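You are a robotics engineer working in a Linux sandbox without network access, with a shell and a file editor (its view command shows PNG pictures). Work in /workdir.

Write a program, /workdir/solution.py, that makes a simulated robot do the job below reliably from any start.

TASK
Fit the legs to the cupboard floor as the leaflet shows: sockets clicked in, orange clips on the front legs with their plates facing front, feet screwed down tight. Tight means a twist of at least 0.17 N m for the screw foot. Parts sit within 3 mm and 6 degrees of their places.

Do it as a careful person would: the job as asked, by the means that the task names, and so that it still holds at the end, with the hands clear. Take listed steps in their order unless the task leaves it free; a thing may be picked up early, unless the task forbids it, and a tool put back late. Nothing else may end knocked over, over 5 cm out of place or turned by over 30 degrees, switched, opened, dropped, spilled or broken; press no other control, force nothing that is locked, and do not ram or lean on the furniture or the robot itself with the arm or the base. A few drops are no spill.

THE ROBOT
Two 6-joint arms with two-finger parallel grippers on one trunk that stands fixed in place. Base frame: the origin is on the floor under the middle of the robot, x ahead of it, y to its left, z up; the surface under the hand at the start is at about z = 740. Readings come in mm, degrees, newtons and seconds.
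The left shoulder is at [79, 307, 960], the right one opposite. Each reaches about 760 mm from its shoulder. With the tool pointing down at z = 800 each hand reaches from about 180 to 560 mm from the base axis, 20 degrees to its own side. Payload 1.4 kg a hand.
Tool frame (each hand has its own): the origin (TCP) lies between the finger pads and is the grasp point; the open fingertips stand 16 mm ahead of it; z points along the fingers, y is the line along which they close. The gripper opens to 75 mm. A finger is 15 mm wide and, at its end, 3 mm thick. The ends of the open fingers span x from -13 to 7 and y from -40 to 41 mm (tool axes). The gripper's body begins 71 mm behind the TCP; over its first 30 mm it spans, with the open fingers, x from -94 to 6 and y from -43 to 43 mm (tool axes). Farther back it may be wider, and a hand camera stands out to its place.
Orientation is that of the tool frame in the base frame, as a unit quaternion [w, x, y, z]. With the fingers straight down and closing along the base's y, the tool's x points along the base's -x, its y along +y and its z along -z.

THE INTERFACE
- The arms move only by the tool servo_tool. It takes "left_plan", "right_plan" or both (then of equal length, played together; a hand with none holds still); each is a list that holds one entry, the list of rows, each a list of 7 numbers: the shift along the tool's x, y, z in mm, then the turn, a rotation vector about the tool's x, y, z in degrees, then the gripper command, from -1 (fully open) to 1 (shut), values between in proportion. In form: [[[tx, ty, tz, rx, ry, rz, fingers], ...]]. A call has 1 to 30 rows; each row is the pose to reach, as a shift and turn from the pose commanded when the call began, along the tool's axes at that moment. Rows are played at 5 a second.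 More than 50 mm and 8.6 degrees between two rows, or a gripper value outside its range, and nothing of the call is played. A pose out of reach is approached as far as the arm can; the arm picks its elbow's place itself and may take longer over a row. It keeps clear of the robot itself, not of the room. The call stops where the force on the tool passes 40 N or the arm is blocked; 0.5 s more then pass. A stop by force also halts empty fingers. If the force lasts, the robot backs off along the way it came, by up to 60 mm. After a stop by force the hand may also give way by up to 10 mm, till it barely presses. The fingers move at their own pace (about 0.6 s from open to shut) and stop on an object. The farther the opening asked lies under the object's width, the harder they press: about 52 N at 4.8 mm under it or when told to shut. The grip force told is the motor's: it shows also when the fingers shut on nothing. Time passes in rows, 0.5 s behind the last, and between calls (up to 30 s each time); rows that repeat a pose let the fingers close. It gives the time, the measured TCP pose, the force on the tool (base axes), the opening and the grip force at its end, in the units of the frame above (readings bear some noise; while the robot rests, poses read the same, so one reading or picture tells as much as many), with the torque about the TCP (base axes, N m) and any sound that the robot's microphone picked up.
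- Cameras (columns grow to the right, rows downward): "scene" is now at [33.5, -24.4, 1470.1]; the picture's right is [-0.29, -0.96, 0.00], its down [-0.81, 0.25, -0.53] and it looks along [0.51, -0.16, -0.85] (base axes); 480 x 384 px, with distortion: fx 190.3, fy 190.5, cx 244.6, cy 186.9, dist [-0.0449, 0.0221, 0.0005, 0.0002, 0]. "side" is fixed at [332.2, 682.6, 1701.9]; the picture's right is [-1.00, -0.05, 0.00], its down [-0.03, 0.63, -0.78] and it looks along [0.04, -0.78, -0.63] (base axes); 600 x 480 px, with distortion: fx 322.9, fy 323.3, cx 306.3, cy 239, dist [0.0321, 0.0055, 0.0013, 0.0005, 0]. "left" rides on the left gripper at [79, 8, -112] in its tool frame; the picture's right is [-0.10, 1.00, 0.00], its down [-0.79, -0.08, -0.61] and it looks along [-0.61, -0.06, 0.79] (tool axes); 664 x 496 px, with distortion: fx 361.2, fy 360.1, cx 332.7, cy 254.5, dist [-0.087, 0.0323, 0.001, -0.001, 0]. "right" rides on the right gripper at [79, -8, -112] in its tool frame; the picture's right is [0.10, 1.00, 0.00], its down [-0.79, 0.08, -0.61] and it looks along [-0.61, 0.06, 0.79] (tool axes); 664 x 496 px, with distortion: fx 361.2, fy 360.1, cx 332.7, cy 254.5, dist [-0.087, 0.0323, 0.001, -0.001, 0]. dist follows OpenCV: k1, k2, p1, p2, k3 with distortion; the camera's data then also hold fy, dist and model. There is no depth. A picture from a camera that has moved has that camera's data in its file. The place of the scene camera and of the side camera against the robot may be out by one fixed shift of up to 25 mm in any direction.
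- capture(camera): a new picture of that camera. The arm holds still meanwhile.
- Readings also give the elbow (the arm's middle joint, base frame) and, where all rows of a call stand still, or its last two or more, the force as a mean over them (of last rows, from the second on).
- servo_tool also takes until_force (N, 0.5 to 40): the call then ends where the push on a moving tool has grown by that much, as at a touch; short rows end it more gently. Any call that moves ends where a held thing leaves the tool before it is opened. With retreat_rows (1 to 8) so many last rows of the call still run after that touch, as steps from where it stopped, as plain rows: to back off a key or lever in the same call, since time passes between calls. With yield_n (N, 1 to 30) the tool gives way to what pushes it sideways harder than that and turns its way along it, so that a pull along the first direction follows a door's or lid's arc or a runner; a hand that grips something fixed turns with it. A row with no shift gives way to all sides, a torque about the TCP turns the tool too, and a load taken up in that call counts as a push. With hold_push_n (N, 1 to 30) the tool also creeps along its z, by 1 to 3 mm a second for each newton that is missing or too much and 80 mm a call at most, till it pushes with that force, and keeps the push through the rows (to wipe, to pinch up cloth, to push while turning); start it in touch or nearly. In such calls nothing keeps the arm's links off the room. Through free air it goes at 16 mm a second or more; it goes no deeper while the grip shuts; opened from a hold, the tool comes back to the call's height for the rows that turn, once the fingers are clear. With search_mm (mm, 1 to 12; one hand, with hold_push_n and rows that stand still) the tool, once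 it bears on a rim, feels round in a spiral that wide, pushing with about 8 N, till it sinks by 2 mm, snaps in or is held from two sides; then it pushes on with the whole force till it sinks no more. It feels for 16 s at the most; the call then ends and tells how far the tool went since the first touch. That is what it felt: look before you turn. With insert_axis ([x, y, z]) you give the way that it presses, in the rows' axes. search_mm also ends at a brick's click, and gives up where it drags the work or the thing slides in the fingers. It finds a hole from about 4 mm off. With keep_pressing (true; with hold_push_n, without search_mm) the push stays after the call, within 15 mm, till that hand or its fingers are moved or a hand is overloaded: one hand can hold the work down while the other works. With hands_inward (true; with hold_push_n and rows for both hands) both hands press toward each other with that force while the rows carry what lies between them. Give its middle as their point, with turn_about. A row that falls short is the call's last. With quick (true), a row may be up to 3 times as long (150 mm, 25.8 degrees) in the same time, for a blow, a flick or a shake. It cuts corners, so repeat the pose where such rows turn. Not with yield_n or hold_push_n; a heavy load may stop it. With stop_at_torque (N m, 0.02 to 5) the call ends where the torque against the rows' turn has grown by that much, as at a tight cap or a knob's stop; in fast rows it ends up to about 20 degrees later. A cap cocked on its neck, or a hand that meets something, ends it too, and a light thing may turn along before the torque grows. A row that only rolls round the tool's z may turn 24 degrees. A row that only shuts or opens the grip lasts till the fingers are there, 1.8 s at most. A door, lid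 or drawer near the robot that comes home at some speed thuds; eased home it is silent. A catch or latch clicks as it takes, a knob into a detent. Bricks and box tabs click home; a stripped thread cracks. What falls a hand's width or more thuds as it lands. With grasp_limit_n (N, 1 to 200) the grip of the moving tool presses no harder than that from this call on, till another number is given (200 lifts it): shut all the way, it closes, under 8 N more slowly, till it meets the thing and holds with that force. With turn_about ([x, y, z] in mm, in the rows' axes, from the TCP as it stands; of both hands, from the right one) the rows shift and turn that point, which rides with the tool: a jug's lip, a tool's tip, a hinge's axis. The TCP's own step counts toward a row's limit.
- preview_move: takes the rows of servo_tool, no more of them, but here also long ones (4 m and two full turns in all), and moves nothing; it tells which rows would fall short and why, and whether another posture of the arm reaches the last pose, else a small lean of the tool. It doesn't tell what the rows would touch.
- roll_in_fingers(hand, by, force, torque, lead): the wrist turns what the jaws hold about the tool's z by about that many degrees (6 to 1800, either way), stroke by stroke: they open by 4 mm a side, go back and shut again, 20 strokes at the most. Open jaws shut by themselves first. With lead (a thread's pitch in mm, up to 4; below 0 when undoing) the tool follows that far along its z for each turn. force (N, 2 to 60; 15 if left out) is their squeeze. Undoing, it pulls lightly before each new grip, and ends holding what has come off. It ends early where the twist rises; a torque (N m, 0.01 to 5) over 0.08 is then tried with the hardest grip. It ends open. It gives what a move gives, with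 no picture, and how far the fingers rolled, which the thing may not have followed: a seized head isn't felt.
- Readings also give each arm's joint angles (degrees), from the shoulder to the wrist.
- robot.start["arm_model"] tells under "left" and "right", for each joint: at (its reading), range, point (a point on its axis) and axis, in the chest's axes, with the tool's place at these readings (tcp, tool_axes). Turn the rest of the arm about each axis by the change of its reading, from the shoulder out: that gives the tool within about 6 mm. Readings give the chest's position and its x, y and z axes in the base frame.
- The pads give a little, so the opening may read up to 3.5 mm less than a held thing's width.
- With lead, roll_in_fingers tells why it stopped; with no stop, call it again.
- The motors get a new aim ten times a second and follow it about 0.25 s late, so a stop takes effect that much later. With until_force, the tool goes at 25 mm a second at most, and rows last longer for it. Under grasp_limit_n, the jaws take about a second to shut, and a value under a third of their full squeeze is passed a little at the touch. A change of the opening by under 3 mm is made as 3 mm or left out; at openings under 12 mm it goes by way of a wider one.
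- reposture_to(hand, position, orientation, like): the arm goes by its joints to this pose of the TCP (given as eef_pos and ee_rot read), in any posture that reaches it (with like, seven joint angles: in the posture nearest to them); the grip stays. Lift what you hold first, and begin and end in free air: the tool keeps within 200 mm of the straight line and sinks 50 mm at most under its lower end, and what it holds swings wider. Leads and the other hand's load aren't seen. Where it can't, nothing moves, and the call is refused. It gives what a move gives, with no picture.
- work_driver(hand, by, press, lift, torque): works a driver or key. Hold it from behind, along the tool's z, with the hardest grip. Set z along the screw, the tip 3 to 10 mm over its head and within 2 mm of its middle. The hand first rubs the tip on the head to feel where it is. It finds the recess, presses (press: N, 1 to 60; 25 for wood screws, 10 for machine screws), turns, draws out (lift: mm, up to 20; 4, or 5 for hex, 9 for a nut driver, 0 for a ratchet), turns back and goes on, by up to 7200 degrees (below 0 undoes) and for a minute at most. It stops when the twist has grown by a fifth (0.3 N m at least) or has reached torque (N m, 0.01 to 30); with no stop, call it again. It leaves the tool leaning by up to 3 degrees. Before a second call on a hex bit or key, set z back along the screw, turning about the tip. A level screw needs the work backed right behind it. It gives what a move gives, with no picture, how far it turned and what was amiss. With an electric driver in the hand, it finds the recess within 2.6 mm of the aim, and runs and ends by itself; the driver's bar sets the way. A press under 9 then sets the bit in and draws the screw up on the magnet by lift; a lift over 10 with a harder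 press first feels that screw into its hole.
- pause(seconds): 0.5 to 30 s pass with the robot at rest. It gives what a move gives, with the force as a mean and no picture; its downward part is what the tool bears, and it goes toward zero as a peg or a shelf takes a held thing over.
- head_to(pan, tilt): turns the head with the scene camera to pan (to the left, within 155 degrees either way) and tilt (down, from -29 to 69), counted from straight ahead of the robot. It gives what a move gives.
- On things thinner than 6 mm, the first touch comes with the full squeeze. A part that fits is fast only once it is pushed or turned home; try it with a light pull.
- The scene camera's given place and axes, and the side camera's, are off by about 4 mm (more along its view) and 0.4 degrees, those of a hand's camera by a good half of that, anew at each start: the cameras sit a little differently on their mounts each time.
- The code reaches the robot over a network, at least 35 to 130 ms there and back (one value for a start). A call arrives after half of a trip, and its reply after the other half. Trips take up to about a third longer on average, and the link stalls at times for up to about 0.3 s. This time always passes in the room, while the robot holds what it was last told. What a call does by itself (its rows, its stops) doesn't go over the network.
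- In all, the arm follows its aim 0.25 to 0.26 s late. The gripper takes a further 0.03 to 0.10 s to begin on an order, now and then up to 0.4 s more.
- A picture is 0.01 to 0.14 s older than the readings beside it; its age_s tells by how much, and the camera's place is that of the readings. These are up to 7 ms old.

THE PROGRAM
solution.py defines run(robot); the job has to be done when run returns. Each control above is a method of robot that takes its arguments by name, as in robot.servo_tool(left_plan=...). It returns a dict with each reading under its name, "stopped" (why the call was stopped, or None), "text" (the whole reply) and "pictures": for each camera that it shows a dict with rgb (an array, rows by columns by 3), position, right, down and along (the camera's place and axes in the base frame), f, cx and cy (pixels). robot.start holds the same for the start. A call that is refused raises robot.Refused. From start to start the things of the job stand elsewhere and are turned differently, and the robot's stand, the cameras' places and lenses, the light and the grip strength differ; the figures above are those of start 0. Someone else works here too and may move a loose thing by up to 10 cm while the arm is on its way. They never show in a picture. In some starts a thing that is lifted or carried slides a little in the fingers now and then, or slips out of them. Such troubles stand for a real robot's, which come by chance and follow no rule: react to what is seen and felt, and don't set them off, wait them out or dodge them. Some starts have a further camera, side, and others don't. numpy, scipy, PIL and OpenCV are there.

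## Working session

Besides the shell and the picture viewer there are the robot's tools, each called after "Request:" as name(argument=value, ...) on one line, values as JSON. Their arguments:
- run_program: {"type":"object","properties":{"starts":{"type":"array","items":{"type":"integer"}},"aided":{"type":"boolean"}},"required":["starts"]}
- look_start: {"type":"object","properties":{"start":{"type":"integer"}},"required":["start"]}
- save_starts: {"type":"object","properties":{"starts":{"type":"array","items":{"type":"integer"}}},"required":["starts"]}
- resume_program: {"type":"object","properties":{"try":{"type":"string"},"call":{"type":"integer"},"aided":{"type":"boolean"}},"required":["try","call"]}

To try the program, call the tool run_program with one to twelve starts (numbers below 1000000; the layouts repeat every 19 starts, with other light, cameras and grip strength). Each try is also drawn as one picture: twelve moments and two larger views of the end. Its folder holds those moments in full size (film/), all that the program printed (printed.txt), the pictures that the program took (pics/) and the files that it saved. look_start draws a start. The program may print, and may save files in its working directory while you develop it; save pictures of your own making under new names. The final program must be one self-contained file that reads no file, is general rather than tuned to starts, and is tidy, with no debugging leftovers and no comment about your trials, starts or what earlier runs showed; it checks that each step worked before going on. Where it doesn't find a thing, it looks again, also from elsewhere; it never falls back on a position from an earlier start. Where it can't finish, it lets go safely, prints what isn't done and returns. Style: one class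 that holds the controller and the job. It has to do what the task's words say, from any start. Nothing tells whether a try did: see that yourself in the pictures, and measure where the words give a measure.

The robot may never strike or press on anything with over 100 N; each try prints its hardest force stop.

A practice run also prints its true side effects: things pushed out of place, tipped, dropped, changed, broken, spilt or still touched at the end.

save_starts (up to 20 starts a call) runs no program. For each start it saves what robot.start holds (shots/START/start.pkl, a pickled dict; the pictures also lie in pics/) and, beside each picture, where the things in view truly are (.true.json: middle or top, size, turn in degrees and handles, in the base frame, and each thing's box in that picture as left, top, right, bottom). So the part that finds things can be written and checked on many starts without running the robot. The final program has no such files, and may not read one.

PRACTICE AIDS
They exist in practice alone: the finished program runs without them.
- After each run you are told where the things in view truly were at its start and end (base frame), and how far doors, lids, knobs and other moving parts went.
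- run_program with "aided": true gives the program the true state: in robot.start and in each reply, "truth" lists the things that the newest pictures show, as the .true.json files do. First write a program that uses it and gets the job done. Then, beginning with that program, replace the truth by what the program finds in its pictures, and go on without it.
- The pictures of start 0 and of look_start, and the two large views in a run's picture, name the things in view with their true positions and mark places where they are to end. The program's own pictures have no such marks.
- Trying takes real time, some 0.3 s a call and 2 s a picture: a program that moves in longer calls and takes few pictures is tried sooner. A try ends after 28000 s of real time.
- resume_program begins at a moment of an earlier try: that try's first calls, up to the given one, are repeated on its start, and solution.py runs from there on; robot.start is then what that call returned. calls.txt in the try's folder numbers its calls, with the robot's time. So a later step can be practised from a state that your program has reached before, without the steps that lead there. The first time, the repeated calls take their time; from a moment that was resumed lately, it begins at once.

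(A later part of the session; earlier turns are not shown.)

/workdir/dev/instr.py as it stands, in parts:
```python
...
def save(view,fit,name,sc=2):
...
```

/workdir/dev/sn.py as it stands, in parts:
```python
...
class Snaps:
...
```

```bash
cd /workdir; cat dev/sn.py; cat tmp/t70.py; cat src/b_parts.py; ls runs/032_start208 runs/032_start208/pics | head -30
```

```text
# reads the snapshots of a try
exec(open('/workdir/dev/off.py').read())
TRUE={'socket':'leg socket','leg':'cabinet leg','clip':'plinth clip','foot':'screw foot','floor':'cupboard floor'}
class Snaps:
    def __init__(s,run,st):
        s.d=rundir(run,st); s.R={}; f=open(s.d+'/snaps.pkl','rb')
        while True:
            try: r=pickle.load(f)
            except EOFError: break
            s.R[r['n']]=r
        s.files=sorted((p for p in glob.glob(s.d+'/pics/*.png') if int(os.path.basename(p).split('_')[0])>0),key=lambda p:int(os.path.basename(p).split('_')[0]))
    def fitter(s,n,when='before'):
        f=LegFitter.__new__(LegFitter); f.__dict__.update(pickle.loads(s.R[n][when])); f.truth=s.R[n]['truth']
        
        if 'leaflet' in f.__dict__: f.leaflets=[] if f.leaflet is None else [f.leaflet]; f.jig=None
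        f.__dict__.setdefault('setbacks',0); f.__dict__.setdefault('tried',[])
        for p in f.parts:
            if not hasattr(p,'kind'): p.kind=KINDS[p.name]
        return f
    def at(s,n,when='before'):
        r=s.R[n]; f=s.fitter(n,when); rgb=np.array(Image.open(s.files[n-1]).convert('RGB'))
        v=make_view(dict(rgb=rgb,**r['cam'])); v.rgb=rgb.astype(np.float32); v.hand,v.joints,v.opening=r['hand'],r['joints'],r['opening']
        v.ground_height=f.ground_height; f.aim(v); return f,v
def true(f,name,near):
    L=[x for x in f.truth or [] if x['name']==TRUE[name]]
    return min(L,key=lambda x:np.linalg.norm(np.array(x['centre'])-near)) if L else None
exec(open('/workdir/dev/sn.py').read())
run,st,name=int(sys.argv[1]),int(sys.argv[2]),sys.argv[3]; ns=list(map(int,sys.argv[6:])); c=np.array([float(sys.argv[4]),float(sys.argv[5]),756])
S=Snaps(run,st); ims=[]
for n in ns:
    f,v=S.at(n,'after'); px=project(v,apply(v.from_world,c[None]))[0]
    if not usable(v,v.robot*0,px[None])[0]: continue
    im=np.clip((v.rgb/np.percentile(v.rgb,99))**0.7*240,0,255).astype(np.uint8).copy()
    e=cv2.morphologyEx(v.robot,cv2.MORPH_GRADIENT,np.ones((2,2),np.uint8))>0; im[e]=(0,255,255)
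    cv2.circle(im,tuple(np.rint(px).astype(int)),3,(255,0,0),-1)
    im=cv2.resize(im[::-1,::-1],None,fx=.75,fy=.75,interpolation=cv2.INTER_AREA).copy(); cv2.putText(im,str(n),(5,20),0,.7,(255,0,0),2); ims.append(im)
ims=ims[:6]
while len(ims)%3: ims.append(ims[0]*0)
Image.fromarray(np.concatenate([np.concatenate(ims[i:i+3],1) for i in range(0,len(ims),3)])).save('tmp/a.png')
# ---------------------------------------------------------------- shapes (mm)

TABLE = 740.0
FLOOR_TOP = TABLE + 18
FLOOR_HALF = (150.3, 130.3)
CORNERS = [(-105.0, -75.0), (105.0, -75.0), (-105.0, 85.0), (105.0, 85.0)]  # the front is at -y
PEGS = [(x, y, 0) for x in (-16, 16) for y in (-16, 16)]
LEAFLET_HALF, LEAFLET_LEAN = 210.0, 28.0
JIG_BOXES = [((-86, 17, 0), (86, 450, 28)), ((-15, -3, 0), (15, 20, 9)), ((-20, 20, 0), (8, 110, 48)),
             ((-60, 105, 0), (100, 450, 110))]
JIG_LEAFLET = (205, 305, 0)  # like the boxes, from the tip of the green tab that holds the neighbouring jig down
PAD = np.array([0.0, 0.0, 8.0])  # the tool point that a gripped part's axis passes through


def circle(radius, z, sides=24):
    a = np.arange(sides) * 2 * np.pi / sides
    r = radius * 2 / (1 + np.cos(np.pi / sides))
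    return np.c_[r * np.cos(a), r * np.sin(a), np.full(sides, float(z))]


def rectangle(half_x, half_y, z):
    return np.array([[half_x, half_y, z], [-half_x, half_y, z], [-half_x, -half_y, z], [half_x, -half_y, z]], float)


def turned(*profile):
    return np.concatenate([circle(radius, z) for radius, z in profile])


def box(xs, ys, zs):
    return np.array(list(itertools.product(xs, ys, zs)), float)


def make_shape(tone, solids, marks=(), ground=()):
    """Convex solids, lines on their tops and lines beneath them; a line run clockwise is dark inside."""
    return Record(tone=tone, solids=list(solids), marks=list(marks), ground=list(ground))


def socket_shape():
    plate = [rectangle(*half, z) for half in ((25.6, 24.6), (24.6, 25.6)) for z in (11, 13.9)]
    plate += [rectangle(24.6, 24.6, z) for z in (10, 14.9)]
    solids = [np.concatenate(plate), turned((18.65, 15), (18.65, 35))]
    return make_shape("dark", solids, [rectangle(11.27, 11.27, 35)[::-1]])


def leg_shape():
    return make_shape("dark", [box((-10.9, 10.9), (-10.9, 10.9), (0, 20)), turned((16, 20), (16, 24.5), (14, 26.5)),
                               turned((13.85, 24), (13.85, 69.5), (12.5, 71.5)), turned((17.45, 31.7), (17.45, 36)),
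                               turned((12.25, 71), (12.25, 90), (10.9, 92))])


def clip_shape():
    angles = np.radians(np.linspace(126, 414, 13))
    ring = [np.array([[r * np.cos(a), r * np.sin(a), z] for r in (15, 19) for a in pair for z in (0.1, 15.9)])
            for pair in zip(angles, angles[1:])]
    return make_shape("orange", ring + [box((-7.3, 7.3), (-28, -16), (0.1, 15.9)),
                                        box((-22, 22), (-31, -27.8), (0.1, 15.9))])


def foot_shape():
    """Against the white floor a foot may be the brighter or the darker."""
    solids = [turned((25, 24), (25, 30.3), (23.8, 32)), turned((17.05, 0), (17.05, 24))]
    return make_shape("either", solids, [circle(23.6, 32)])


def finger_solids(opening):
    lower = [[6.4, 0, 14.8], [-5.7, 0, 14.8], [6.4, 2.3, 14.8], [-5.7, 2.3, 14.8], [-26.6, 3, -11.4]]
    middle = [[-26.6, 0, -11.4], [6.4, 7.2, -11.4], [6.4, 0, -11.4]]
    upper = [[-74.3, 0.8, -46.2], [6.4, 21.7, -46.2], [6.4, 1, -46.2]]
    return [(np.array(corners) + [0, opening / 2, 0]) * [1, side, 1]
            for side in (-1, 1) for corners in (lower + middle, middle + upper)]


def gripper_solids(opening):
    half = opening / 2 + 25
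    body = [box((-80, 6.4), (-half, half), (-70, -50)), box((-80, 6.4), (-50, 50), (-110, -70))]
    return finger_solids(opening) + body


def gripper_points(opening):
    """Points over the outside of the hand, its camera and the wrist."""
    points = []
    for share in np.linspace(0, 1, 7):
        z, back = 16 - 61 * share, -6 - 75 * share
        for x, side in itertools.product(np.linspace(back, 6.5, 2 + int(4 * share)), (-1, 1)):
            points += [[x, side * opening / 2, z], [x, side * (opening / 2 + 3 + 24 * share ** 1.5), z]]
    half = opening / 2 + 35
    points = [points, box(np.linspace(-94, 6, 6), np.linspace(-half, half, 8), (-50,)),
              box((-94, -44, 6), (-half, half), (-68,)), box((-94, -44, 6), (-45, 45), (-95,)),
              box((10, 28, 46, 64), (-8, 8), (-114,)), box((70, 88, 100), (-22, 0, 22), (-130, -104))]
    points += [circle(r, z, 8) + [-44, 0, 0] for r, z in ((34, -120), (55, -150), (75, -180))]
    return np.concatenate(points)


def probes(*rings):
    """Pairs of points just inside and outside a part's outline; x is toward the camera."""
    pairs = [[(r * np.cos(a), r * np.sin(a), z) for r in (inner, outer)]
             for z, inner, outer, degrees in rings for a in np.radians(degrees)]
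    return np.array(pairs)


def make_kind(name, shape, rough=None, extras=(), **facts):
    """A kind of part as it stands upright.

    rough: its shape from afar; extras: solids left out of the shape; tiers: radii and tops that it stays within;
    width, grip: its width and height where the pads take it; period: its symmetry in degrees, 0 if round;
    seat: its height over the floor's top when home; travel: the way from first touch to there;
    hover: the gap left for a look; push: the force (N) that brings it home; slack: how far off it still goes in.
    """
    return Record(name=name, shape=shape, rough=rough or shape, solids=shape.solids + list(extras), tilt=0, spin=0,
                  rise=facts["height"] - facts["grip"] + 26, **facts)


def dropped(name, tilt, righted, spin=0, flats=15, marks=(), **changes):
    """A kind of part as it may rest after a fall: spun about its own axis, then tilted.

    Let go at the tilt righted, it rolls on toward upright. The fingers can take it every flats degrees round it.
    """
    kind = KINDS[name]
    pegs = [turned((3.9, 0), (3.9, 10)) + peg for peg in PEGS if name == "socket"]
    bare = make_shape(kind.shape.tone, kind.shape.solids + pegs, kind.shape.marks if 0 < tilt < 45 else marks)
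    facts = dict(vars(kind), tilt=tilt, spin=spin, rough=bare, probes=FALLEN_PROBES)
    if tilt:
        facts.update(shape=bare, righted=righted, flats=flats, rise=48, period=kind.period if tilt == 180 else 360,
                     tiers=[(max(kind.height / 2, 35), kind.height / 2 + 24)])
    return Record(**{**facts, **changes})


def resting(kind, tilt, spin=0):
    """Pose of a part that is spun and tilted by so much and touches the ground under its middle."""
    tilted = pose(turn(0, tilt) @ turn(2, spin)) @ shift(z=-kind.height / 2)
    return shift(z=-apply(tilted, np.concatenate(kind.solids))[:, 2].min()) @ tilted


KINDS = {kind.name: kind for kind in (
    make_kind("socket", socket_shape(), extras=[box((-20, 20), (-20, 20), (0, 10))], tiers=[(33, 15), (19, 35)],
              count=4, height=35, width=38, opening=62, grip=28, period=90,
              seat=-10, travel=10, hover=25, push=22, slack=1.1,
              probes=probes((13, 20, 42, range(-90, 91, 30)), (35, 8, 38, [140, 180, 220]), (33, 13, 40, [-110, 110]))),
    make_kind("leg", leg_shape(), tiers=[(19, 36), (17, 92)],
              count=4, height=92, width=28, opening=56, grip=56, period=90,
              seat=5, travel=20, hover=25, push=14, slack=1.1,
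              probes=probes(*[(z, 6, 22, [-90, 90]) for z in (10, 30, 50, 70, 88)], (92, 3, 21, [160, 200]),
                            (0, 5, 25, [-20, 20]))),
    make_kind("clip", clip_shape(), tiers=[(36, 16)],
              count=2, height=16, width=37, opening=60, grip=12.5, period=360,
              seat=41, travel=56, hover=14, push=14, slack=2.5,
              probes=probes((10, 16, 46, range(0, 360, 30)))),
    make_kind("foot", foot_shape(), rough=make_shape("white", foot_shape().solids[:1]), tiers=[(25, 32)],
              count=4, height=32, width=50, opening=74, grip=27, period=0,
              seat=74.3, travel=22.7, hover=14, push=8, slack=1.6,
              probes=probes((30, 18, 32, range(90, 271, 30)), (25, 18, 34, range(-60, 61, 30)))))}
FALLEN_PROBES = probes((14, 8, 50, range(0, 360, 30)))
BY_PLATE = dict(grip=12.5, width=51, opening=74, flats=90)
BY_SLEEVE = dict(grip=10, width=34, opening=62, marks=[circle(17, 0), circle(13, 0)])
DROPPED = [dropped("socket", 108, 30, **BY_PLATE), dropped("socket", 180, 112, **BY_PLATE),
           dropped("socket", 63, 15, **BY_PLATE), dropped("socket", 131, 100, 45, **BY_PLATE),
           dropped("socket", 160, 105, **BY_PLATE), dropped("socket", 12, 0),
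           *(dropped("socket", 33, 0, spin) for spin in (0, 30, 60)),
           dropped("leg", 95.5, 0, grip=50), dropped("clip", 90, 30, grip=8, flats=180),
           dropped("foot", 0, 0), dropped("foot", 20, 0), dropped("foot", 72, 20),
           dropped("foot", 180, 100, **BY_SLEEVE), dropped("foot", 157, 100, **BY_SLEEVE)]
THREAD_START, THREAD_PITCH = 15.7, 4.0  # a foot rests this far over its seat before it is turned
runs/032_start208:
calls.pkl
calls.txt
ck123.pkl
ck143.pkl
ck163.pkl
ck184.pkl
ck207.pkl
ck237.pkl
ck260.pkl
ck281.pkl
ck303.pkl
ck413.pkl
ck535.pkl
ck55.pkl
ck632.pkl
ck74.pkl
ck786.pkl
film
film.png
log.txt
ov
pics
printed.txt
snaps.pkl
solution.py

runs/032_start208/pics:
000_left.json
000_left.png
```

```bash
cd /workdir; grep -n "" runs/032_start208/log.txt | sed -n '/PLAN foot .509/,/SETDOWN/p' | cut -c1-200 | grep -v "servo l {} "
```

```text
387:PLAN foot [509.7 346.5] left -37.5 -15 -> 0 cost 1.6 1.2s
388:   locate p95 foot 0 sup 1.00 n 109 [-0.5  0.5  0. ] -0.0 true ([509.0, 345.0, 756.0], -97.0, 0)
389:  #420 t=598.8 servo l {'until_force': 16} F [-2.5, -1.1, 2.0] Tz -0.02 w 74.5 0.2 | 
390:  #421 t=599.6 servo l {'until_force': 16} F [5.7, 0.3, -1.1] Tz -0.01 w 74.5 0.0 | 
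391:   settle True [ 0.3 -0.2  0.2] [ 0.2 -0.1  0.1]  # 421
392:  #422 t=601.1 servo l {'grasp_limit_n': 200} F [-0.3, -0.1, -0.3] Tz 0.05 w 48.3 59.6 | 
393:   held p96 sup 0.75/3 n 181 [ 4.7  0.2 -4.2  0.5 -8.7 -0.1 -1.2]
394:PICKED left foot w 48.3 # 424 602.3
395:   held p97 sup 0.66/3 n 179 [-0.   0.  -0.  -0.2 -0.  -0.2 -0.5]
396:   measure p97 l sup 0.95 n 466 surprise 1.5 [ 0.1  1.4 -0.3  0.1  0.   0.1]
397:   settle True [ 0.2  0.4 -0.4] [-0.1 -0.2  0.3] rel [-0.3  0.4 27.3] yaw -0.3 tilt 0.2 # 427
398:   held p98 sup 0.67/3 n 180 [ 0.3  0.  -0.3 -0.1  0.3 -0.  -0.4]
399:   measure p98 l sup 0.94 n 465 surprise 4.3 [ 2.1 -1.7  0.  -0.  -0.  -0.4]
400:   settle True [-0.3 -0.3  0.1] [-0.   0.2  0.3] rel [ 0.2 -0.3 24.8] yaw -0.3 tilt 0.2 # 433
401:  #434 t=612.5 servo l {'until_force': 8} F [-5.4, 3.6, -0.4] Tz 0.04 w 48.3 60.0 | stopped in row 3 (left hand): the force on the tool changed by as much as was asked; the commanded pose now lies
402:  PUSH 8 rel [-1.4 -0.8 24.1] yaw -0.2 tilt 0.6 snap # 434
403:   settle True [-0.1 -0.4 -0.1] [0.2 0.1 0.1] rel [-0.   0.2 24.6] yaw -0.1 tilt 0.2 # 436
404:  #437 t=615.1 servo l {'until_force': 8} F [-1.3, 0.8, 1.0] Tz 0.01 w 48.3 60.2 | stopped in row 3 (left hand): the force on the tool changed by as much as was asked; the commanded pose now lies 
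405:  PUSH 8 rel [-1.1 -0.5 25. ] yaw -0.1 tilt 0.0 snap # 437
406:   settle True [-0.5  0.   0. ] [-0.  -0.1  0.1] rel [-0.8  0.3 24.7] yaw -0.1 tilt 0.1 # 439
407:  #440 t=617.8 servo l {'until_force': 8} F [-5.4, 5.0, 0.4] Tz -0.06 w 48.3 60.1 | stopped in row 3 (left hand): the force on the tool changed by as much as was asked; the commanded pose now lies
408:  PUSH 8 rel [-1.3 -1.8 23.9] yaw -0.2 tilt 0.4 snap # 440
409:   settle True [0.9 0.3 1.1] [-0.2 -0.2 -0.2] rel [-0.2  1.1 28.8] yaw 0.3 tilt 0.3 # 445
410:   held p99 sup 0.65/3 n 181 [ 0.2  0.  -0.3 -0.   0.2 -0.  -0.2]
411:   measure p99 l sup 0.94 n 482 surprise 3.1 [-1.6  1.6 -0.2 -0.  -0.   0.3]
412:   settle True [-0.3 -0.2  0.1] [ 0.1 -0.1 -0. ] rel [ 1.9  0.  24.8] yaw 0.0 tilt 0.2 # 449
413:  #450 t=625.2 servo l {'until_force': 8} F [-4.2, 3.0, 0.1] Tz 0.02 w 48.3 60.3 | stopped in row 3 (left hand): the force on the tool changed by as much as was asked; the commanded pose now lies 
414:  PUSH 8 rel [ 1.2 -0.3 25.2] yaw 0.1 tilt 0.1 snap # 450
415:   settle True [-0.1  0.  -0.3] [ 0.2  0.  -0.2] rel [-0.4 -2.2 24.4] yaw 0.1 tilt 0.2 # 455
416:  #456 t=630.5 servo l {'until_force': 8} F [-3.4, 1.6, -0.3] Tz 0.01 w 48.3 59.2 | stopped in row 5 (left hand): the force on the tool changed by as much as was asked; the commanded pose now lies
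417:  PUSH 8 rel [-0.2 -0.4 21.3] yaw 0.1 tilt 0.2 snap # 456
418:   settle True [-0.2 -0.   0.4] [ 0.1 -0.  -0.1] rel [ 0.1  1.7 25. ] yaw 0.1 tilt 0.2 # 462
419:  #463 t=636.1 servo l {'until_force': 8} F [-2.4, 1.4, 0.5] Tz 0.0 w 48.3 60.3 | stopped in row 3 (left hand): the force on the tool changed by as much as was asked; the commanded pose now lies o
420:  PUSH 8 rel [ 0.2  1.3 25. ] yaw 0.1 tilt 0.3 snap # 463
421:   settle True [ 0.2  0.6 -1.4] [-0.1 -0.2  0. ] rel [-0.6  0.3 26.3] yaw 0.0 tilt 0.2 # 465
422:   held p100 sup 0.68/3 n 180 [ 0.5  0.  -0.5  0.   0.5  0.  -0.2]
423:   measure p100 l sup 0.93 n 472 surprise 2.3 [ 1.2 -0.1  1.1  0.1 -0.1 -0.1]
424:   settle True [ 0.1  0.2 -0.2] [-0.1 -0.3 -0.1] rel [-2.5 -0.1 24.5] yaw 0.1 tilt 0.4 # 468
425:  #469 t=640.8 servo l {'until_force': 8} F [1.9, -0.7, 0.3] Tz 0.0 w 48.3 60.0 | stopped in row 5 (left hand): the force on the tool changed by as much as was asked; the commanded pose now lies o
426:  PUSH 8 rel [-1.7 -0.5 21.3] yaw -0.0 tilt 0.4 snap # 469
427:   settle True [ 0.3 -0.   0.4] [0.1 0.1 0.2] rel [ 1.6 -1.7 25.1] yaw -0.2 tilt 0.1 # 472
428:  #473 t=644.2 servo l {'until_force': 8} F [-3.6, 2.4, -1.1] Tz 0.0 w 48.3 59.4 | stopped in row 3 (left hand): the force on the tool changed by as much as was asked; the commanded pose now lies 
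429:  PUSH 8 rel [ 0.  -2.2 25.3] yaw -0.2 tilt 0.2 snap # 473
430:   settle True [-0.2 -0.2  0.3] [ 0.1  0.3 -0.1] rel [ 1.7  1.6 25. ] yaw 0.1 tilt 0.4 # 476
431:  #477 t=647.7 servo l {'until_force': 8} F [0.9, -0.1, 0.4] Tz -0.01 w 48.3 60.0 | stopped in row 2 (left hand): the force on the tool changed by as much as was asked; the commanded pose now lies
432:  PUSH 8 rel [ 0.7  0.5 25.4] yaw 0.1 tilt 0.5 snap # 477
433:   settle True [-0.3 -0.3 -1. ] [-0.1  0.1 -0.1] rel [ 0.2 -0.3 26.7] yaw 0.1 tilt 0.1 # 479
434:   held p101 sup 0.70/3 n 181 [ 0.3  0.  -0.4  0.   0.3  0.  -0.1]
435:   measure p101 l sup 0.94 n 481 surprise 1.3 [-0.8 -0.1 -0.5 -0.   0.1  0. ]
436:   settle True [-0.4  0.1  0.4] [ 0.1 -0.2  0. ] rel [-1.6  2.1 25.1] yaw -0.1 tilt 0.2 # 484
437:  #485 t=653.3 servo l {'until_force': 8} F [-5.0, 3.9, -1.2] Tz 0.02 w 48.3 60.2 | stopped in row 2 (left hand): the force on the tool changed by as much as was asked; the commanded pose now lies
438:  PUSH 8 rel [-0.2  0.6 25.7] yaw -0.1 tilt 0.6 snap # 485
439:   settle True [ 0.   0.4 -0.8] [-0.2  0.  -0.1] rel [-2.4 -2.  23.9] yaw 0.1 tilt 0.1 # 492
440:  #493 t=659.9 servo l {'until_force': 8} F [-1.8, 1.3, 0.4] Tz 0.0 w 48.3 60.1 | stopped in row 4 (left hand): the force on the tool changed by as much as was asked; the commanded pose now lies o
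441:  PUSH 8 rel [-1.6 -1.5 21.8] yaw 0.1 tilt 0.4 snap # 493
442:  #494 t=661.4 servo l {'until_force': 16} F [-2.8, 1.8, 1.7] Tz 0.0 w 48.3 59.5 | stopped in row 5 (left hand): the force on the tool changed by as much as was asked; the commanded pose now lies 
443:  PUSH 16 rel [-1.1 -1.1 21.4] yaw 0.1 tilt 0.6 snap # 494
444:   settle True [-0.2 -0.2  0.3] [0.2 0.2 0.1] rel [ 2.9 -1.5 25. ] yaw -0.1 tilt 0.2 # 501
445:  #502 t=667.9 servo l {'until_force': 8} F [-2.1, 1.3, -0.3] Tz 0.0 w 48.3 59.6 | stopped in row 4 (left hand): the force on the tool changed by as much as was asked; the commanded pose now lies 
446:  PUSH 8 rel [ 0.8 -2.4 22.3] yaw -0.1 tilt 0.5 snap # 502
447:   settle True [0.3 0.1 1.1] [ 0.2 -0.1 -0.2] rel [ 0.   0.3 28.8] yaw 0.2 tilt 0.2 # 505
448:   held p102 sup 0.69/3 n 182 [ 0.  -0.  -0.1  0.   0.1 -0.  -0.1]
449:   measure p102 l sup 0.94 n 483 surprise 1.3 [-0.5  0.2 -0.4 -0.1 -0.   0.1]
450:   settle True [ 0.2  0.4 -0.2] [ 0.1  0.1 -0. ] rel [ 0.8  2.9 24.5] yaw 0.0 tilt 0.2 # 512
451:  #513 t=676.1 servo l {'until_force': 8} F [-2.7, 1.2, 0.4] Tz -0.02 w 48.3 59.2 | stopped in row 2 (left hand): the force on the tool changed by as much as was asked; the commanded pose now lies
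452:  PUSH 8 rel [ 0.7  0.6 26. ] yaw -0.0 tilt 0.6 snap # 513
453:   settle True [-0.1 -0.5  0.3] [-0.2  0.1 -0.1] rel [ 0.4 -2.9 25. ] yaw 0.1 tilt 0.2 # 518
454:  #519 t=680.8 servo l {'until_force': 8} F [-2.8, 2.1, 0.0] Tz 0.04 w 48.3 60.0 | stopped in row 2 (left hand): the force on the tool changed by as much as was asked; the commanded pose now lies 
455:  PUSH 8 rel [-1.1 -3.6 25.9] yaw 0.2 tilt 0.3 snap # 519
456:   settle True [0.2 0.2 0.7] [-0.   0.2 -0. ] rel [-3.   2.2 25.5] yaw 0.0 tilt 0.2 # 525
457:  #526 t=686.7 servo l {'until_force': 8} F [-3.1, 1.7, -0.1] Tz -0.02 w 48.3 59.8 | stopped in row 4 (left hand): the force on the tool changed by as much as was asked; the commanded pose now lie
458:  PUSH 8 rel [-2.8 -0.5 22.2] yaw -0.0 tilt 0.5 snap # 526
459:SETBACK the foot would not go in # 527 p 102 687.5
460:   measure p103 l sup 0.89 n 284 surprise 2.5 [ 3.2 -1.9 -0.5 -0.  -0.  -0.5]
461:   held p103 sup 0.69/3 n 182 [ 0.3  0.  -0.3  0.   0.3 -0.  -0.3]
462:   settle True [ 0.   0.1 -1. ] [ 0.  -0.2  0.2] rel [-118.5  -48.5  -85.3] yaw 0.1 tilt 0.2 # 532
463:  #533 t=694.4 servo l {'until_force': 8} F [-0.6, -0.2, 2.3] Tz 0.01 w 48.3 59.5 | stopped in row 3 (left hand): the force on the tool changed by as much as was asked; the commanded pose now lies
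464:  PUSH 8 rel [-118.8  -48.4  -85.5] yaw 0.2 tilt 0.2 snap # 533
465:SETDOWN True [360. 200. 740.] # 535
```

```bash
cd /workdir; cat > tmp/t81.py <<'E'
exec(open('/workdir/dev/sn.py').read())
S=Snaps(32,208)
for n in range(76,123):
    r=S.R.get(n)
    if not r: continue
    T=r['truth'] or []
    print(n,r['hand'],[(x['name'][:6],x['centre'],x.get('turn'),) for x in T if x['name'] in('plinth clip',) ], [(x['centre'],x.get('turn'),x.get('tilt')) for x in T if x['name']=='screw foot' and x['centre'][2]>770 and x['centre'][1]>0])
print(T[0])
E
python3 tmp/t81.py | cut -c1-220
```

```text
76 right [('plinth', [408.0, -129.0, 807.0], None), ('plinth', [401.0, 81.0, 870.0], None)] []
77 right [('plinth', [408.0, -129.0, 807.0], None), ('plinth', [403.0, 81.0, 807.0], None)] []
78 left [('plinth', [408.0, -129.0, 807.0], None), ('plinth', [403.0, 81.0, 807.0], None)] []
79 left [('plinth', [408.0, -129.0, 807.0], None), ('plinth', [403.0, 81.0, 807.0], None)] []
80 left [('plinth', [408.0, -129.0, 807.0], None), ('plinth', [403.0, 81.0, 807.0], None)] []
81 left [('plinth', [408.0, -129.0, 807.0], None), ('plinth', [403.0, 81.0, 807.0], None)] []
82 left [('plinth', [408.0, -129.0, 807.0], None), ('plinth', [403.0, 81.0, 807.0], None)] []
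83 right [('plinth', [408.0, -129.0, 807.0], None), ('plinth', [403.0, 81.0, 807.0], None)] []
84 right [('plinth', [408.0, -129.0, 807.0], None), ('plinth', [403.0, 81.0, 807.0], None)] []
85 right [('plinth', [408.0, -129.0, 807.0], None), ('plinth', [403.0, 81.0, 807.0], None)] []
86 right [('plinth', [408.0, -128.0, 807.0], None), ('plinth', [403.0, 81.0, 807.0], None)] []
87 right [('plinth', [408.0, -128.0, 807.0], None), ('plinth', [403.0, 81.0, 807.0], None)] []
88 right [('plinth', [408.0, -128.0, 807.0], None), ('plinth', [403.0, 81.0, 807.0], None)] []
89 right [('plinth', [408.0, -128.0, 807.0], None), ('plinth', [403.0, 81.0, 807.0], None)] []
90 right [('plinth', [408.0, -129.0, 807.0], None), ('plinth', [403.0, 81.0, 807.0], None)] []
91 right [('plinth', [408.0, -128.0, 807.0], None), ('plinth', [403.0, 81.0, 807.0], None)] []
92 right [('plinth', [408.0, -128.0, 807.0], None), ('plinth', [403.0, 81.0, 807.0], None)] []
93 right [('plinth', [408.0, -128.0, 807.0], None), ('plinth', [403.0, 81.0, 807.0], None)] []
94 right [('plinth', [408.0, -128.0, 807.0], None), ('plinth', [403.0, 81.0, 807.0], None)] []
95 left [('plinth', [408.0, -128.0, 807.0], None), ('plinth', [403.0, 81.0, 807.0], None)] []
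96 left [('plinth', [408.0, -128.0, 807.0], None), ('plinth', [403.0, 81.0, 807.0], None)] []
97 left [('plinth', [408.0, -128.0, 807.0], None), ('plinth', [403.0, 81.0, 807.0], None)] [([414.0, 82.0, 884.0], None, 8)]
98 left [('plinth', [408.0, -128.0, 807.0], None), ('plinth', [403.0, 81.0, 807.0], None)] [([415.0, 80.0, 872.0], None, 8)]
99 left [('plinth', [408.0, -128.0, 807.0], None), ('plinth', [403.0, 81.0, 807.0], None)] [([414.0, 77.0, 874.0], None, 8)]
100 left [('plinth', [408.0, -128.0, 807.0], None), ('plinth', [402.0, 81.0, 807.0], None)] [([415.0, 79.0, 870.0], None, 8)]
101 left [('plinth', [408.0, -128.0, 807.0], None), ('plinth', [402.0, 81.0, 807.0], None)] [([414.0, 77.0, 871.0], None, 8)]
102 left [('plinth', [408.0, -128.0, 807.0], None), ('plinth', [402.0, 81.0, 807.0], None)] [([415.0, 77.0, 873.0], None, 7)]
103 left [('plinth', [408.0, -128.0, 807.0], None), ('plinth', [403.0, 81.0, 807.0], None)] [([367.0, 199.0, 781.0], None, 8)]
104 left [('plinth', [408.0, -128.0, 807.0], None), ('plinth', [403.0, 81.0, 807.0], None)] []
105 left [('plinth', [408.0, -128.0, 807.0], None), ('plinth', [403.0, 81.0, 807.0], None)] []
106 left [('plinth', [408.0, -128.0, 807.0], None), ('plinth', [403.0, 81.0, 807.0], None)] [([411.0, 85.0, 887.0], None, 0)]
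107 left [('plinth', [408.0, -128.0, 807.0], None), ('plinth', [403.0, 81.0, 807.0], None)] [([410.0, 83.0, 875.0], None, 0)]
108 left [('plinth', [408.0, -128.0, 807.0], None), ('plinth', [403.0, 81.0, 807.0], None)] [([410.0, 82.0, 864.0], None, 0)]
109 left [('plinth', [408.0, -128.0, 807.0], None), ('plinth', [403.0, 81.0, 807.0], None)] [([410.0, 82.0, 864.0], None, 0)]
110 left [('plinth', [408.0, -128.0, 807.0], None), ('plinth', [403.0, 81.0, 807.0], None)] [([410.0, 82.0, 864.0], None, 0)]
111 left [('plinth', [408.0, -128.0, 807.0], None), ('plinth', [403.0, 81.0, 807.0], None)] [([410.0, 82.0, 862.0], None, 0)]
112 left [('plinth', [408.0, -128.0, 807.0], None), ('plinth', [403.0, 81.0, 807.0], None)] [([410.0, 82.0, 861.0], None, 0)]
113 left [('plinth', [408.0, -128.0, 807.0], None), ('plinth', [403.0, 81.0, 807.0], None)] [([410.0, 82.0, 859.0], None, 0)]
114 left [('plinth', [408.0, -128.0, 807.0], None), ('plinth', [403.0, 81.0, 807.0], None)] [([410.0, 82.0, 857.0], None, 0)]
115 left [('plinth', [408.0, -128.0, 807.0], None), ('plinth', [403.0, 81.0, 807.0], None)] [([410.0, 82.0, 856.0], None, 0)]
116 left [('plinth', [408.0, -128.0, 807.0], None), ('plinth', [403.0, 81.0, 807.0], None)] [([410.0, 82.0, 854.0], None, 0)]
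117 left [('plinth', [408.0, -128.0, 807.0], None), ('plinth', [403.0, 81.0, 807.0], None)] [([410.0, 82.0, 852.0], None, 0)]
118 left [('plinth', [408.0, -128.0, 807.0], None), ('plinth', [403.0, 81.0, 807.0], None)] [([410.0, 82.0, 851.0], None, 0)]
119 left [('plinth', [408.0, -128.0, 807.0], None), ('plinth', [403.0, 81.0, 807.0], None)] [([410.0, 82.0, 849.0], None, 0)]
120 left [('plinth', [408.0, -128.0, 807.0], None), ('plinth', [403.0, 81.0, 807.0], None)] [([410.0, 82.0, 848.0], None, 0)]
121 right [('plinth', [408.0, -128.0, 807.0], None), ('plinth', [403.0, 81.0, 807.0], None)] [([410.0, 82.0, 848.0], None, 0)]
122 right [('plinth', [408.0, -128.0, 807.0], None), ('plinth', [403.0, 81.0, 807.0], None)] [([410.0, 82.0, 848.0], None, 0)]
{'name': 'cupboard floor', 'centre': [489.0, -21.0, 749.0], 'size': [300.0, 259.0, 18.0], 'yaw': -88.0, 'tilt': 0, 'foot_top_z': [740.0, 758.0]}
```

```bash
cd /workdir; ls runs/032_start208/ov | head -20; ls runs/032_start208/pics | sed -n 190,215p; cat dev/mk.sh; wc -l dev/*.py
```

```text
100held.jpg
101held.jpg
102held.jpg
103held.jpg
104loc.jpg
105held.jpg
106held.jpg
107held.jpg
108insp.jpg
110insp.jpg
111insp.jpg
112insp.jpg
113insp.jpg
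114insp.jpg
115insp.jpg
116insp.jpg
117insp.jpg
118insp.jpg
119insp.jpg
120insp.jpg
429_right.png
438_right.json
438_right.png
445_right.json
445_right.png
453_right.json
453_right.png
463_left.json
463_left.png
468_left.json
468_left.png
472_left.json
472_left.png
474_left.json
474_left.png
492_left.json
492_left.png
512_left.json
512_left.png
527_left.json
527_left.png
553_left.json
553_left.png
578_left.json
578_left.png
585_left.json
#!/bin/bash
# build a development solution.py from the sources and an experiment file
cd /workdir
{ echo "import sys; sys.path.insert(0,'/workdir/dev')"; echo "from harness import *"; for f in src/[a-z]_*.py; do cat $f; echo; echo; done; cat dev/instr.py; cat $1; } > solution.py
python3 -m py_compile solution.py
    31 dev/base.py
    40 dev/cal0.py
    42 dev/cal1.py
    14 dev/cal2.py
    49 dev/dims.py
    13 dev/dims2.py
    37 dev/dims3.py
  1768 dev/fallback1.py
  1811 dev/fallback2.py
    52 dev/harness.py
    93 dev/instr.py
    47 dev/kin.py
    10 dev/mksnap.py
    14 dev/mont.py
    78 dev/off.py
    31 dev/rp.py
    10 dev/shapes0.py
    26 dev/sn.py
    15 dev/snap.py
     8 dev/stat.py
    29 dev/v0.py
     2 dev/x1.py
    31 dev/x2.py
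    32 dev/x3.py
    13 dev/x4.py
    29 dev/x5.py
     2 dev/x6.py
    16 dev/x7.py
    18 dev/x8.py
  4361 total
```

```bash
cd /workdir; cat > tmp/t81.py <<'E'
exec(open('/workdir/dev/sn.py').read())
S=Snaps(32,208)
for n in range(76,123):
    r=S.R.get(n)
    if not r: continue
    T=r['truth'] or []
    print(n,r['hand'],[x.get('yaw') for x in T if x['name'] in('plinth clip',) ],[x.get('yaw') for x in T if x['name']=='cabinet leg'], [(x['centre'],x.get('yaw'),x.get('tilt')) for x in T if x['name']=='screw foot' and x['centre'][2]>770 and x['centre'][1]>0])
E
python3 tmp/t81.py | cut -c1-220; python3 - <<'E'
from PIL import Image
ims=[Image.open(f'/workdir/runs/032_start208/ov/{n}held.jpg') for n in (96,97,98,105)]
print(ims[0].size)
w,h=ims[0].size
o=Image.new('RGB',(2*w,2*h))
for i,m in enumerate(ims): o.paste(m,((i%2)*w,(i//2)*h))
o.save('/workdir/tmp/a.png')
E
```

```text
76 right [-86.0, -85.0] [-88.0, -88.0, -88.0, 1.0] []
77 right [-86.0, -85.0] [-88.0, -88.0, -88.0, 2.0] []
78 left [-86.0, -85.0] [-88.0, -88.0, -88.0, 2.0] []
79 left [-86.0, -85.0] [-88.0, -88.0, -88.0, 2.0] []
80 left [-86.0, -85.0] [-88.0, -88.0, -88.0, 2.0] []
81 left [-86.0, -85.0] [-88.0, -88.0, -88.0, 2.0] []
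82 left [-85.0, -85.0] [-88.0, -88.0, -88.0, 2.0] []
83 right [-85.0, -85.0] [-88.0, -88.0, -88.0, 2.0] []
84 right [-85.0, -85.0] [-88.0, -88.0, -88.0, 2.0] []
85 right [-86.0, -85.0] [-88.0, -89.0, -88.0, 2.0] []
86 right [-86.0, -85.0] [-88.0, -90.0, -88.0, 2.0] []
87 right [-86.0, -85.0] [-88.0, -90.0, -88.0, 2.0] []
88 right [-87.0, -85.0] [-88.0, -90.0, -88.0, 2.0] []
89 right [-87.0, -85.0] [-88.0, -90.0, -88.0, 2.0] []
90 right [-87.0, -85.0] [-88.0, -90.0, -88.0, 2.0] []
91 right [-88.0, -85.0] [-88.0, -90.0, -88.0, 2.0] []
92 right [-87.0, -85.0] [-88.0, -90.0, -88.0, 2.0] []
93 right [-88.0, -85.0] [-88.0, -90.0, -88.0, 2.0] []
94 right [-87.0, -85.0] [-88.0, -89.0, -88.0, 2.0] []
95 left [-87.0, -85.0] [-88.0, -89.0, -88.0, 2.0] []
96 left [-87.0, -85.0] [-88.0, -89.0, -88.0, 2.0] []
97 left [-87.0, -85.0] [-88.0, -89.0, -88.0, 2.0] [([414.0, 82.0, 884.0], -109.0, 8)]
98 left [-87.0, -85.0] [-88.0, -89.0, -88.0, 2.0] [([415.0, 80.0, 872.0], -109.0, 8)]
99 left [-87.0, -85.0] [-88.0, -89.0, -88.0, 2.0] [([414.0, 77.0, 874.0], -109.0, 8)]
100 left [-87.0, -83.0] [-88.0, -89.0, -88.0, 1.0] [([415.0, 79.0, 870.0], -108.0, 8)]
101 left [-87.0, -80.0] [-88.0, -89.0, -88.0, 2.0] [([414.0, 77.0, 871.0], -108.0, 8)]
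102 left [-87.0, -77.0] [-88.0, -89.0, -88.0, 2.0] [([415.0, 77.0, 873.0], -108.0, 7)]
103 left [-87.0, -77.0] [-88.0, -89.0, -88.0, 2.0] [([367.0, 199.0, 781.0], -65.0, 8)]
104 left [-87.0, -77.0] [-88.0, -89.0, -88.0, 2.0] []
105 left [-87.0, -77.0] [-88.0, -89.0, -88.0, 2.0] []
106 left [-87.0, -77.0] [-88.0, -89.0, -88.0, 2.0] [([411.0, 85.0, 887.0], -16.0, 0)]
107 left [-87.0, -77.0] [-88.0, -89.0, -88.0, 2.0] [([410.0, 83.0, 875.0], -16.0, 0)]
108 left [-87.0, -77.0] [-88.0, -89.0, -88.0, 2.0] [([410.0, 82.0, 864.0], -15.0, 0)]
109 left [-87.0, -77.0] [-88.0, -89.0, -88.0, 2.0] [([410.0, 82.0, 864.0], -15.0, 0)]
110 left [-87.0, -77.0] [-88.0, -89.0, -88.0, 2.0] [([410.0, 82.0, 864.0], -15.0, 0)]
111 left [-87.0, -78.0] [-88.0, -89.0, -88.0, 1.0] [([410.0, 82.0, 862.0], -164.0, 0)]
112 left [-87.0, -78.0] [-88.0, -89.0, -88.0, 0.0] [([410.0, 82.0, 861.0], 47.0, 0)]
113 left [-87.0, -78.0] [-88.0, -90.0, -88.0, 0.0] [([410.0, 82.0, 859.0], -102.0, 0)]
114 left [-87.0, -79.0] [-88.0, -90.0, -88.0, 0.0] [([410.0, 82.0, 857.0], 109.0, 0)]
115 left [-88.0, -78.0] [-88.0, -90.0, -88.0, 0.0] [([410.0, 82.0, 856.0], -39.0, 0)]
116 left [-88.0, -79.0] [-88.0, -90.0, -88.0, 0.0] [([410.0, 82.0, 854.0], 172.0, 0)]
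117 left [-88.0, -78.0] [-88.0, -90.0, -88.0, 1.0] [([410.0, 82.0, 852.0], 24.0, 0)]
118 left [-88.0, -79.0] [-88.0, -90.0, -88.0, 0.0] [([410.0, 82.0, 851.0], -125.0, 0)]
119 left [-88.0, -79.0] [-88.0, -90.0, -88.0, 0.0] [([410.0, 82.0, 849.0], 86.0, 0)]
120 left [-88.0, -78.0] [-88.0, -90.0, -88.0, 1.0] [([410.0, 82.0, 848.0], -7.0, 0)]
121 right [-88.0, -79.0] [-88.0, -90.0, -88.0, 0.0] [([410.0, 82.0, 848.0], -17.0, 0)]
122 right [-88.0, -79.0] [-88.0, -90.0, -88.0, 0.0] [([410.0, 82.0, 848.0], -17.0, 0)]
(348, 348)
```

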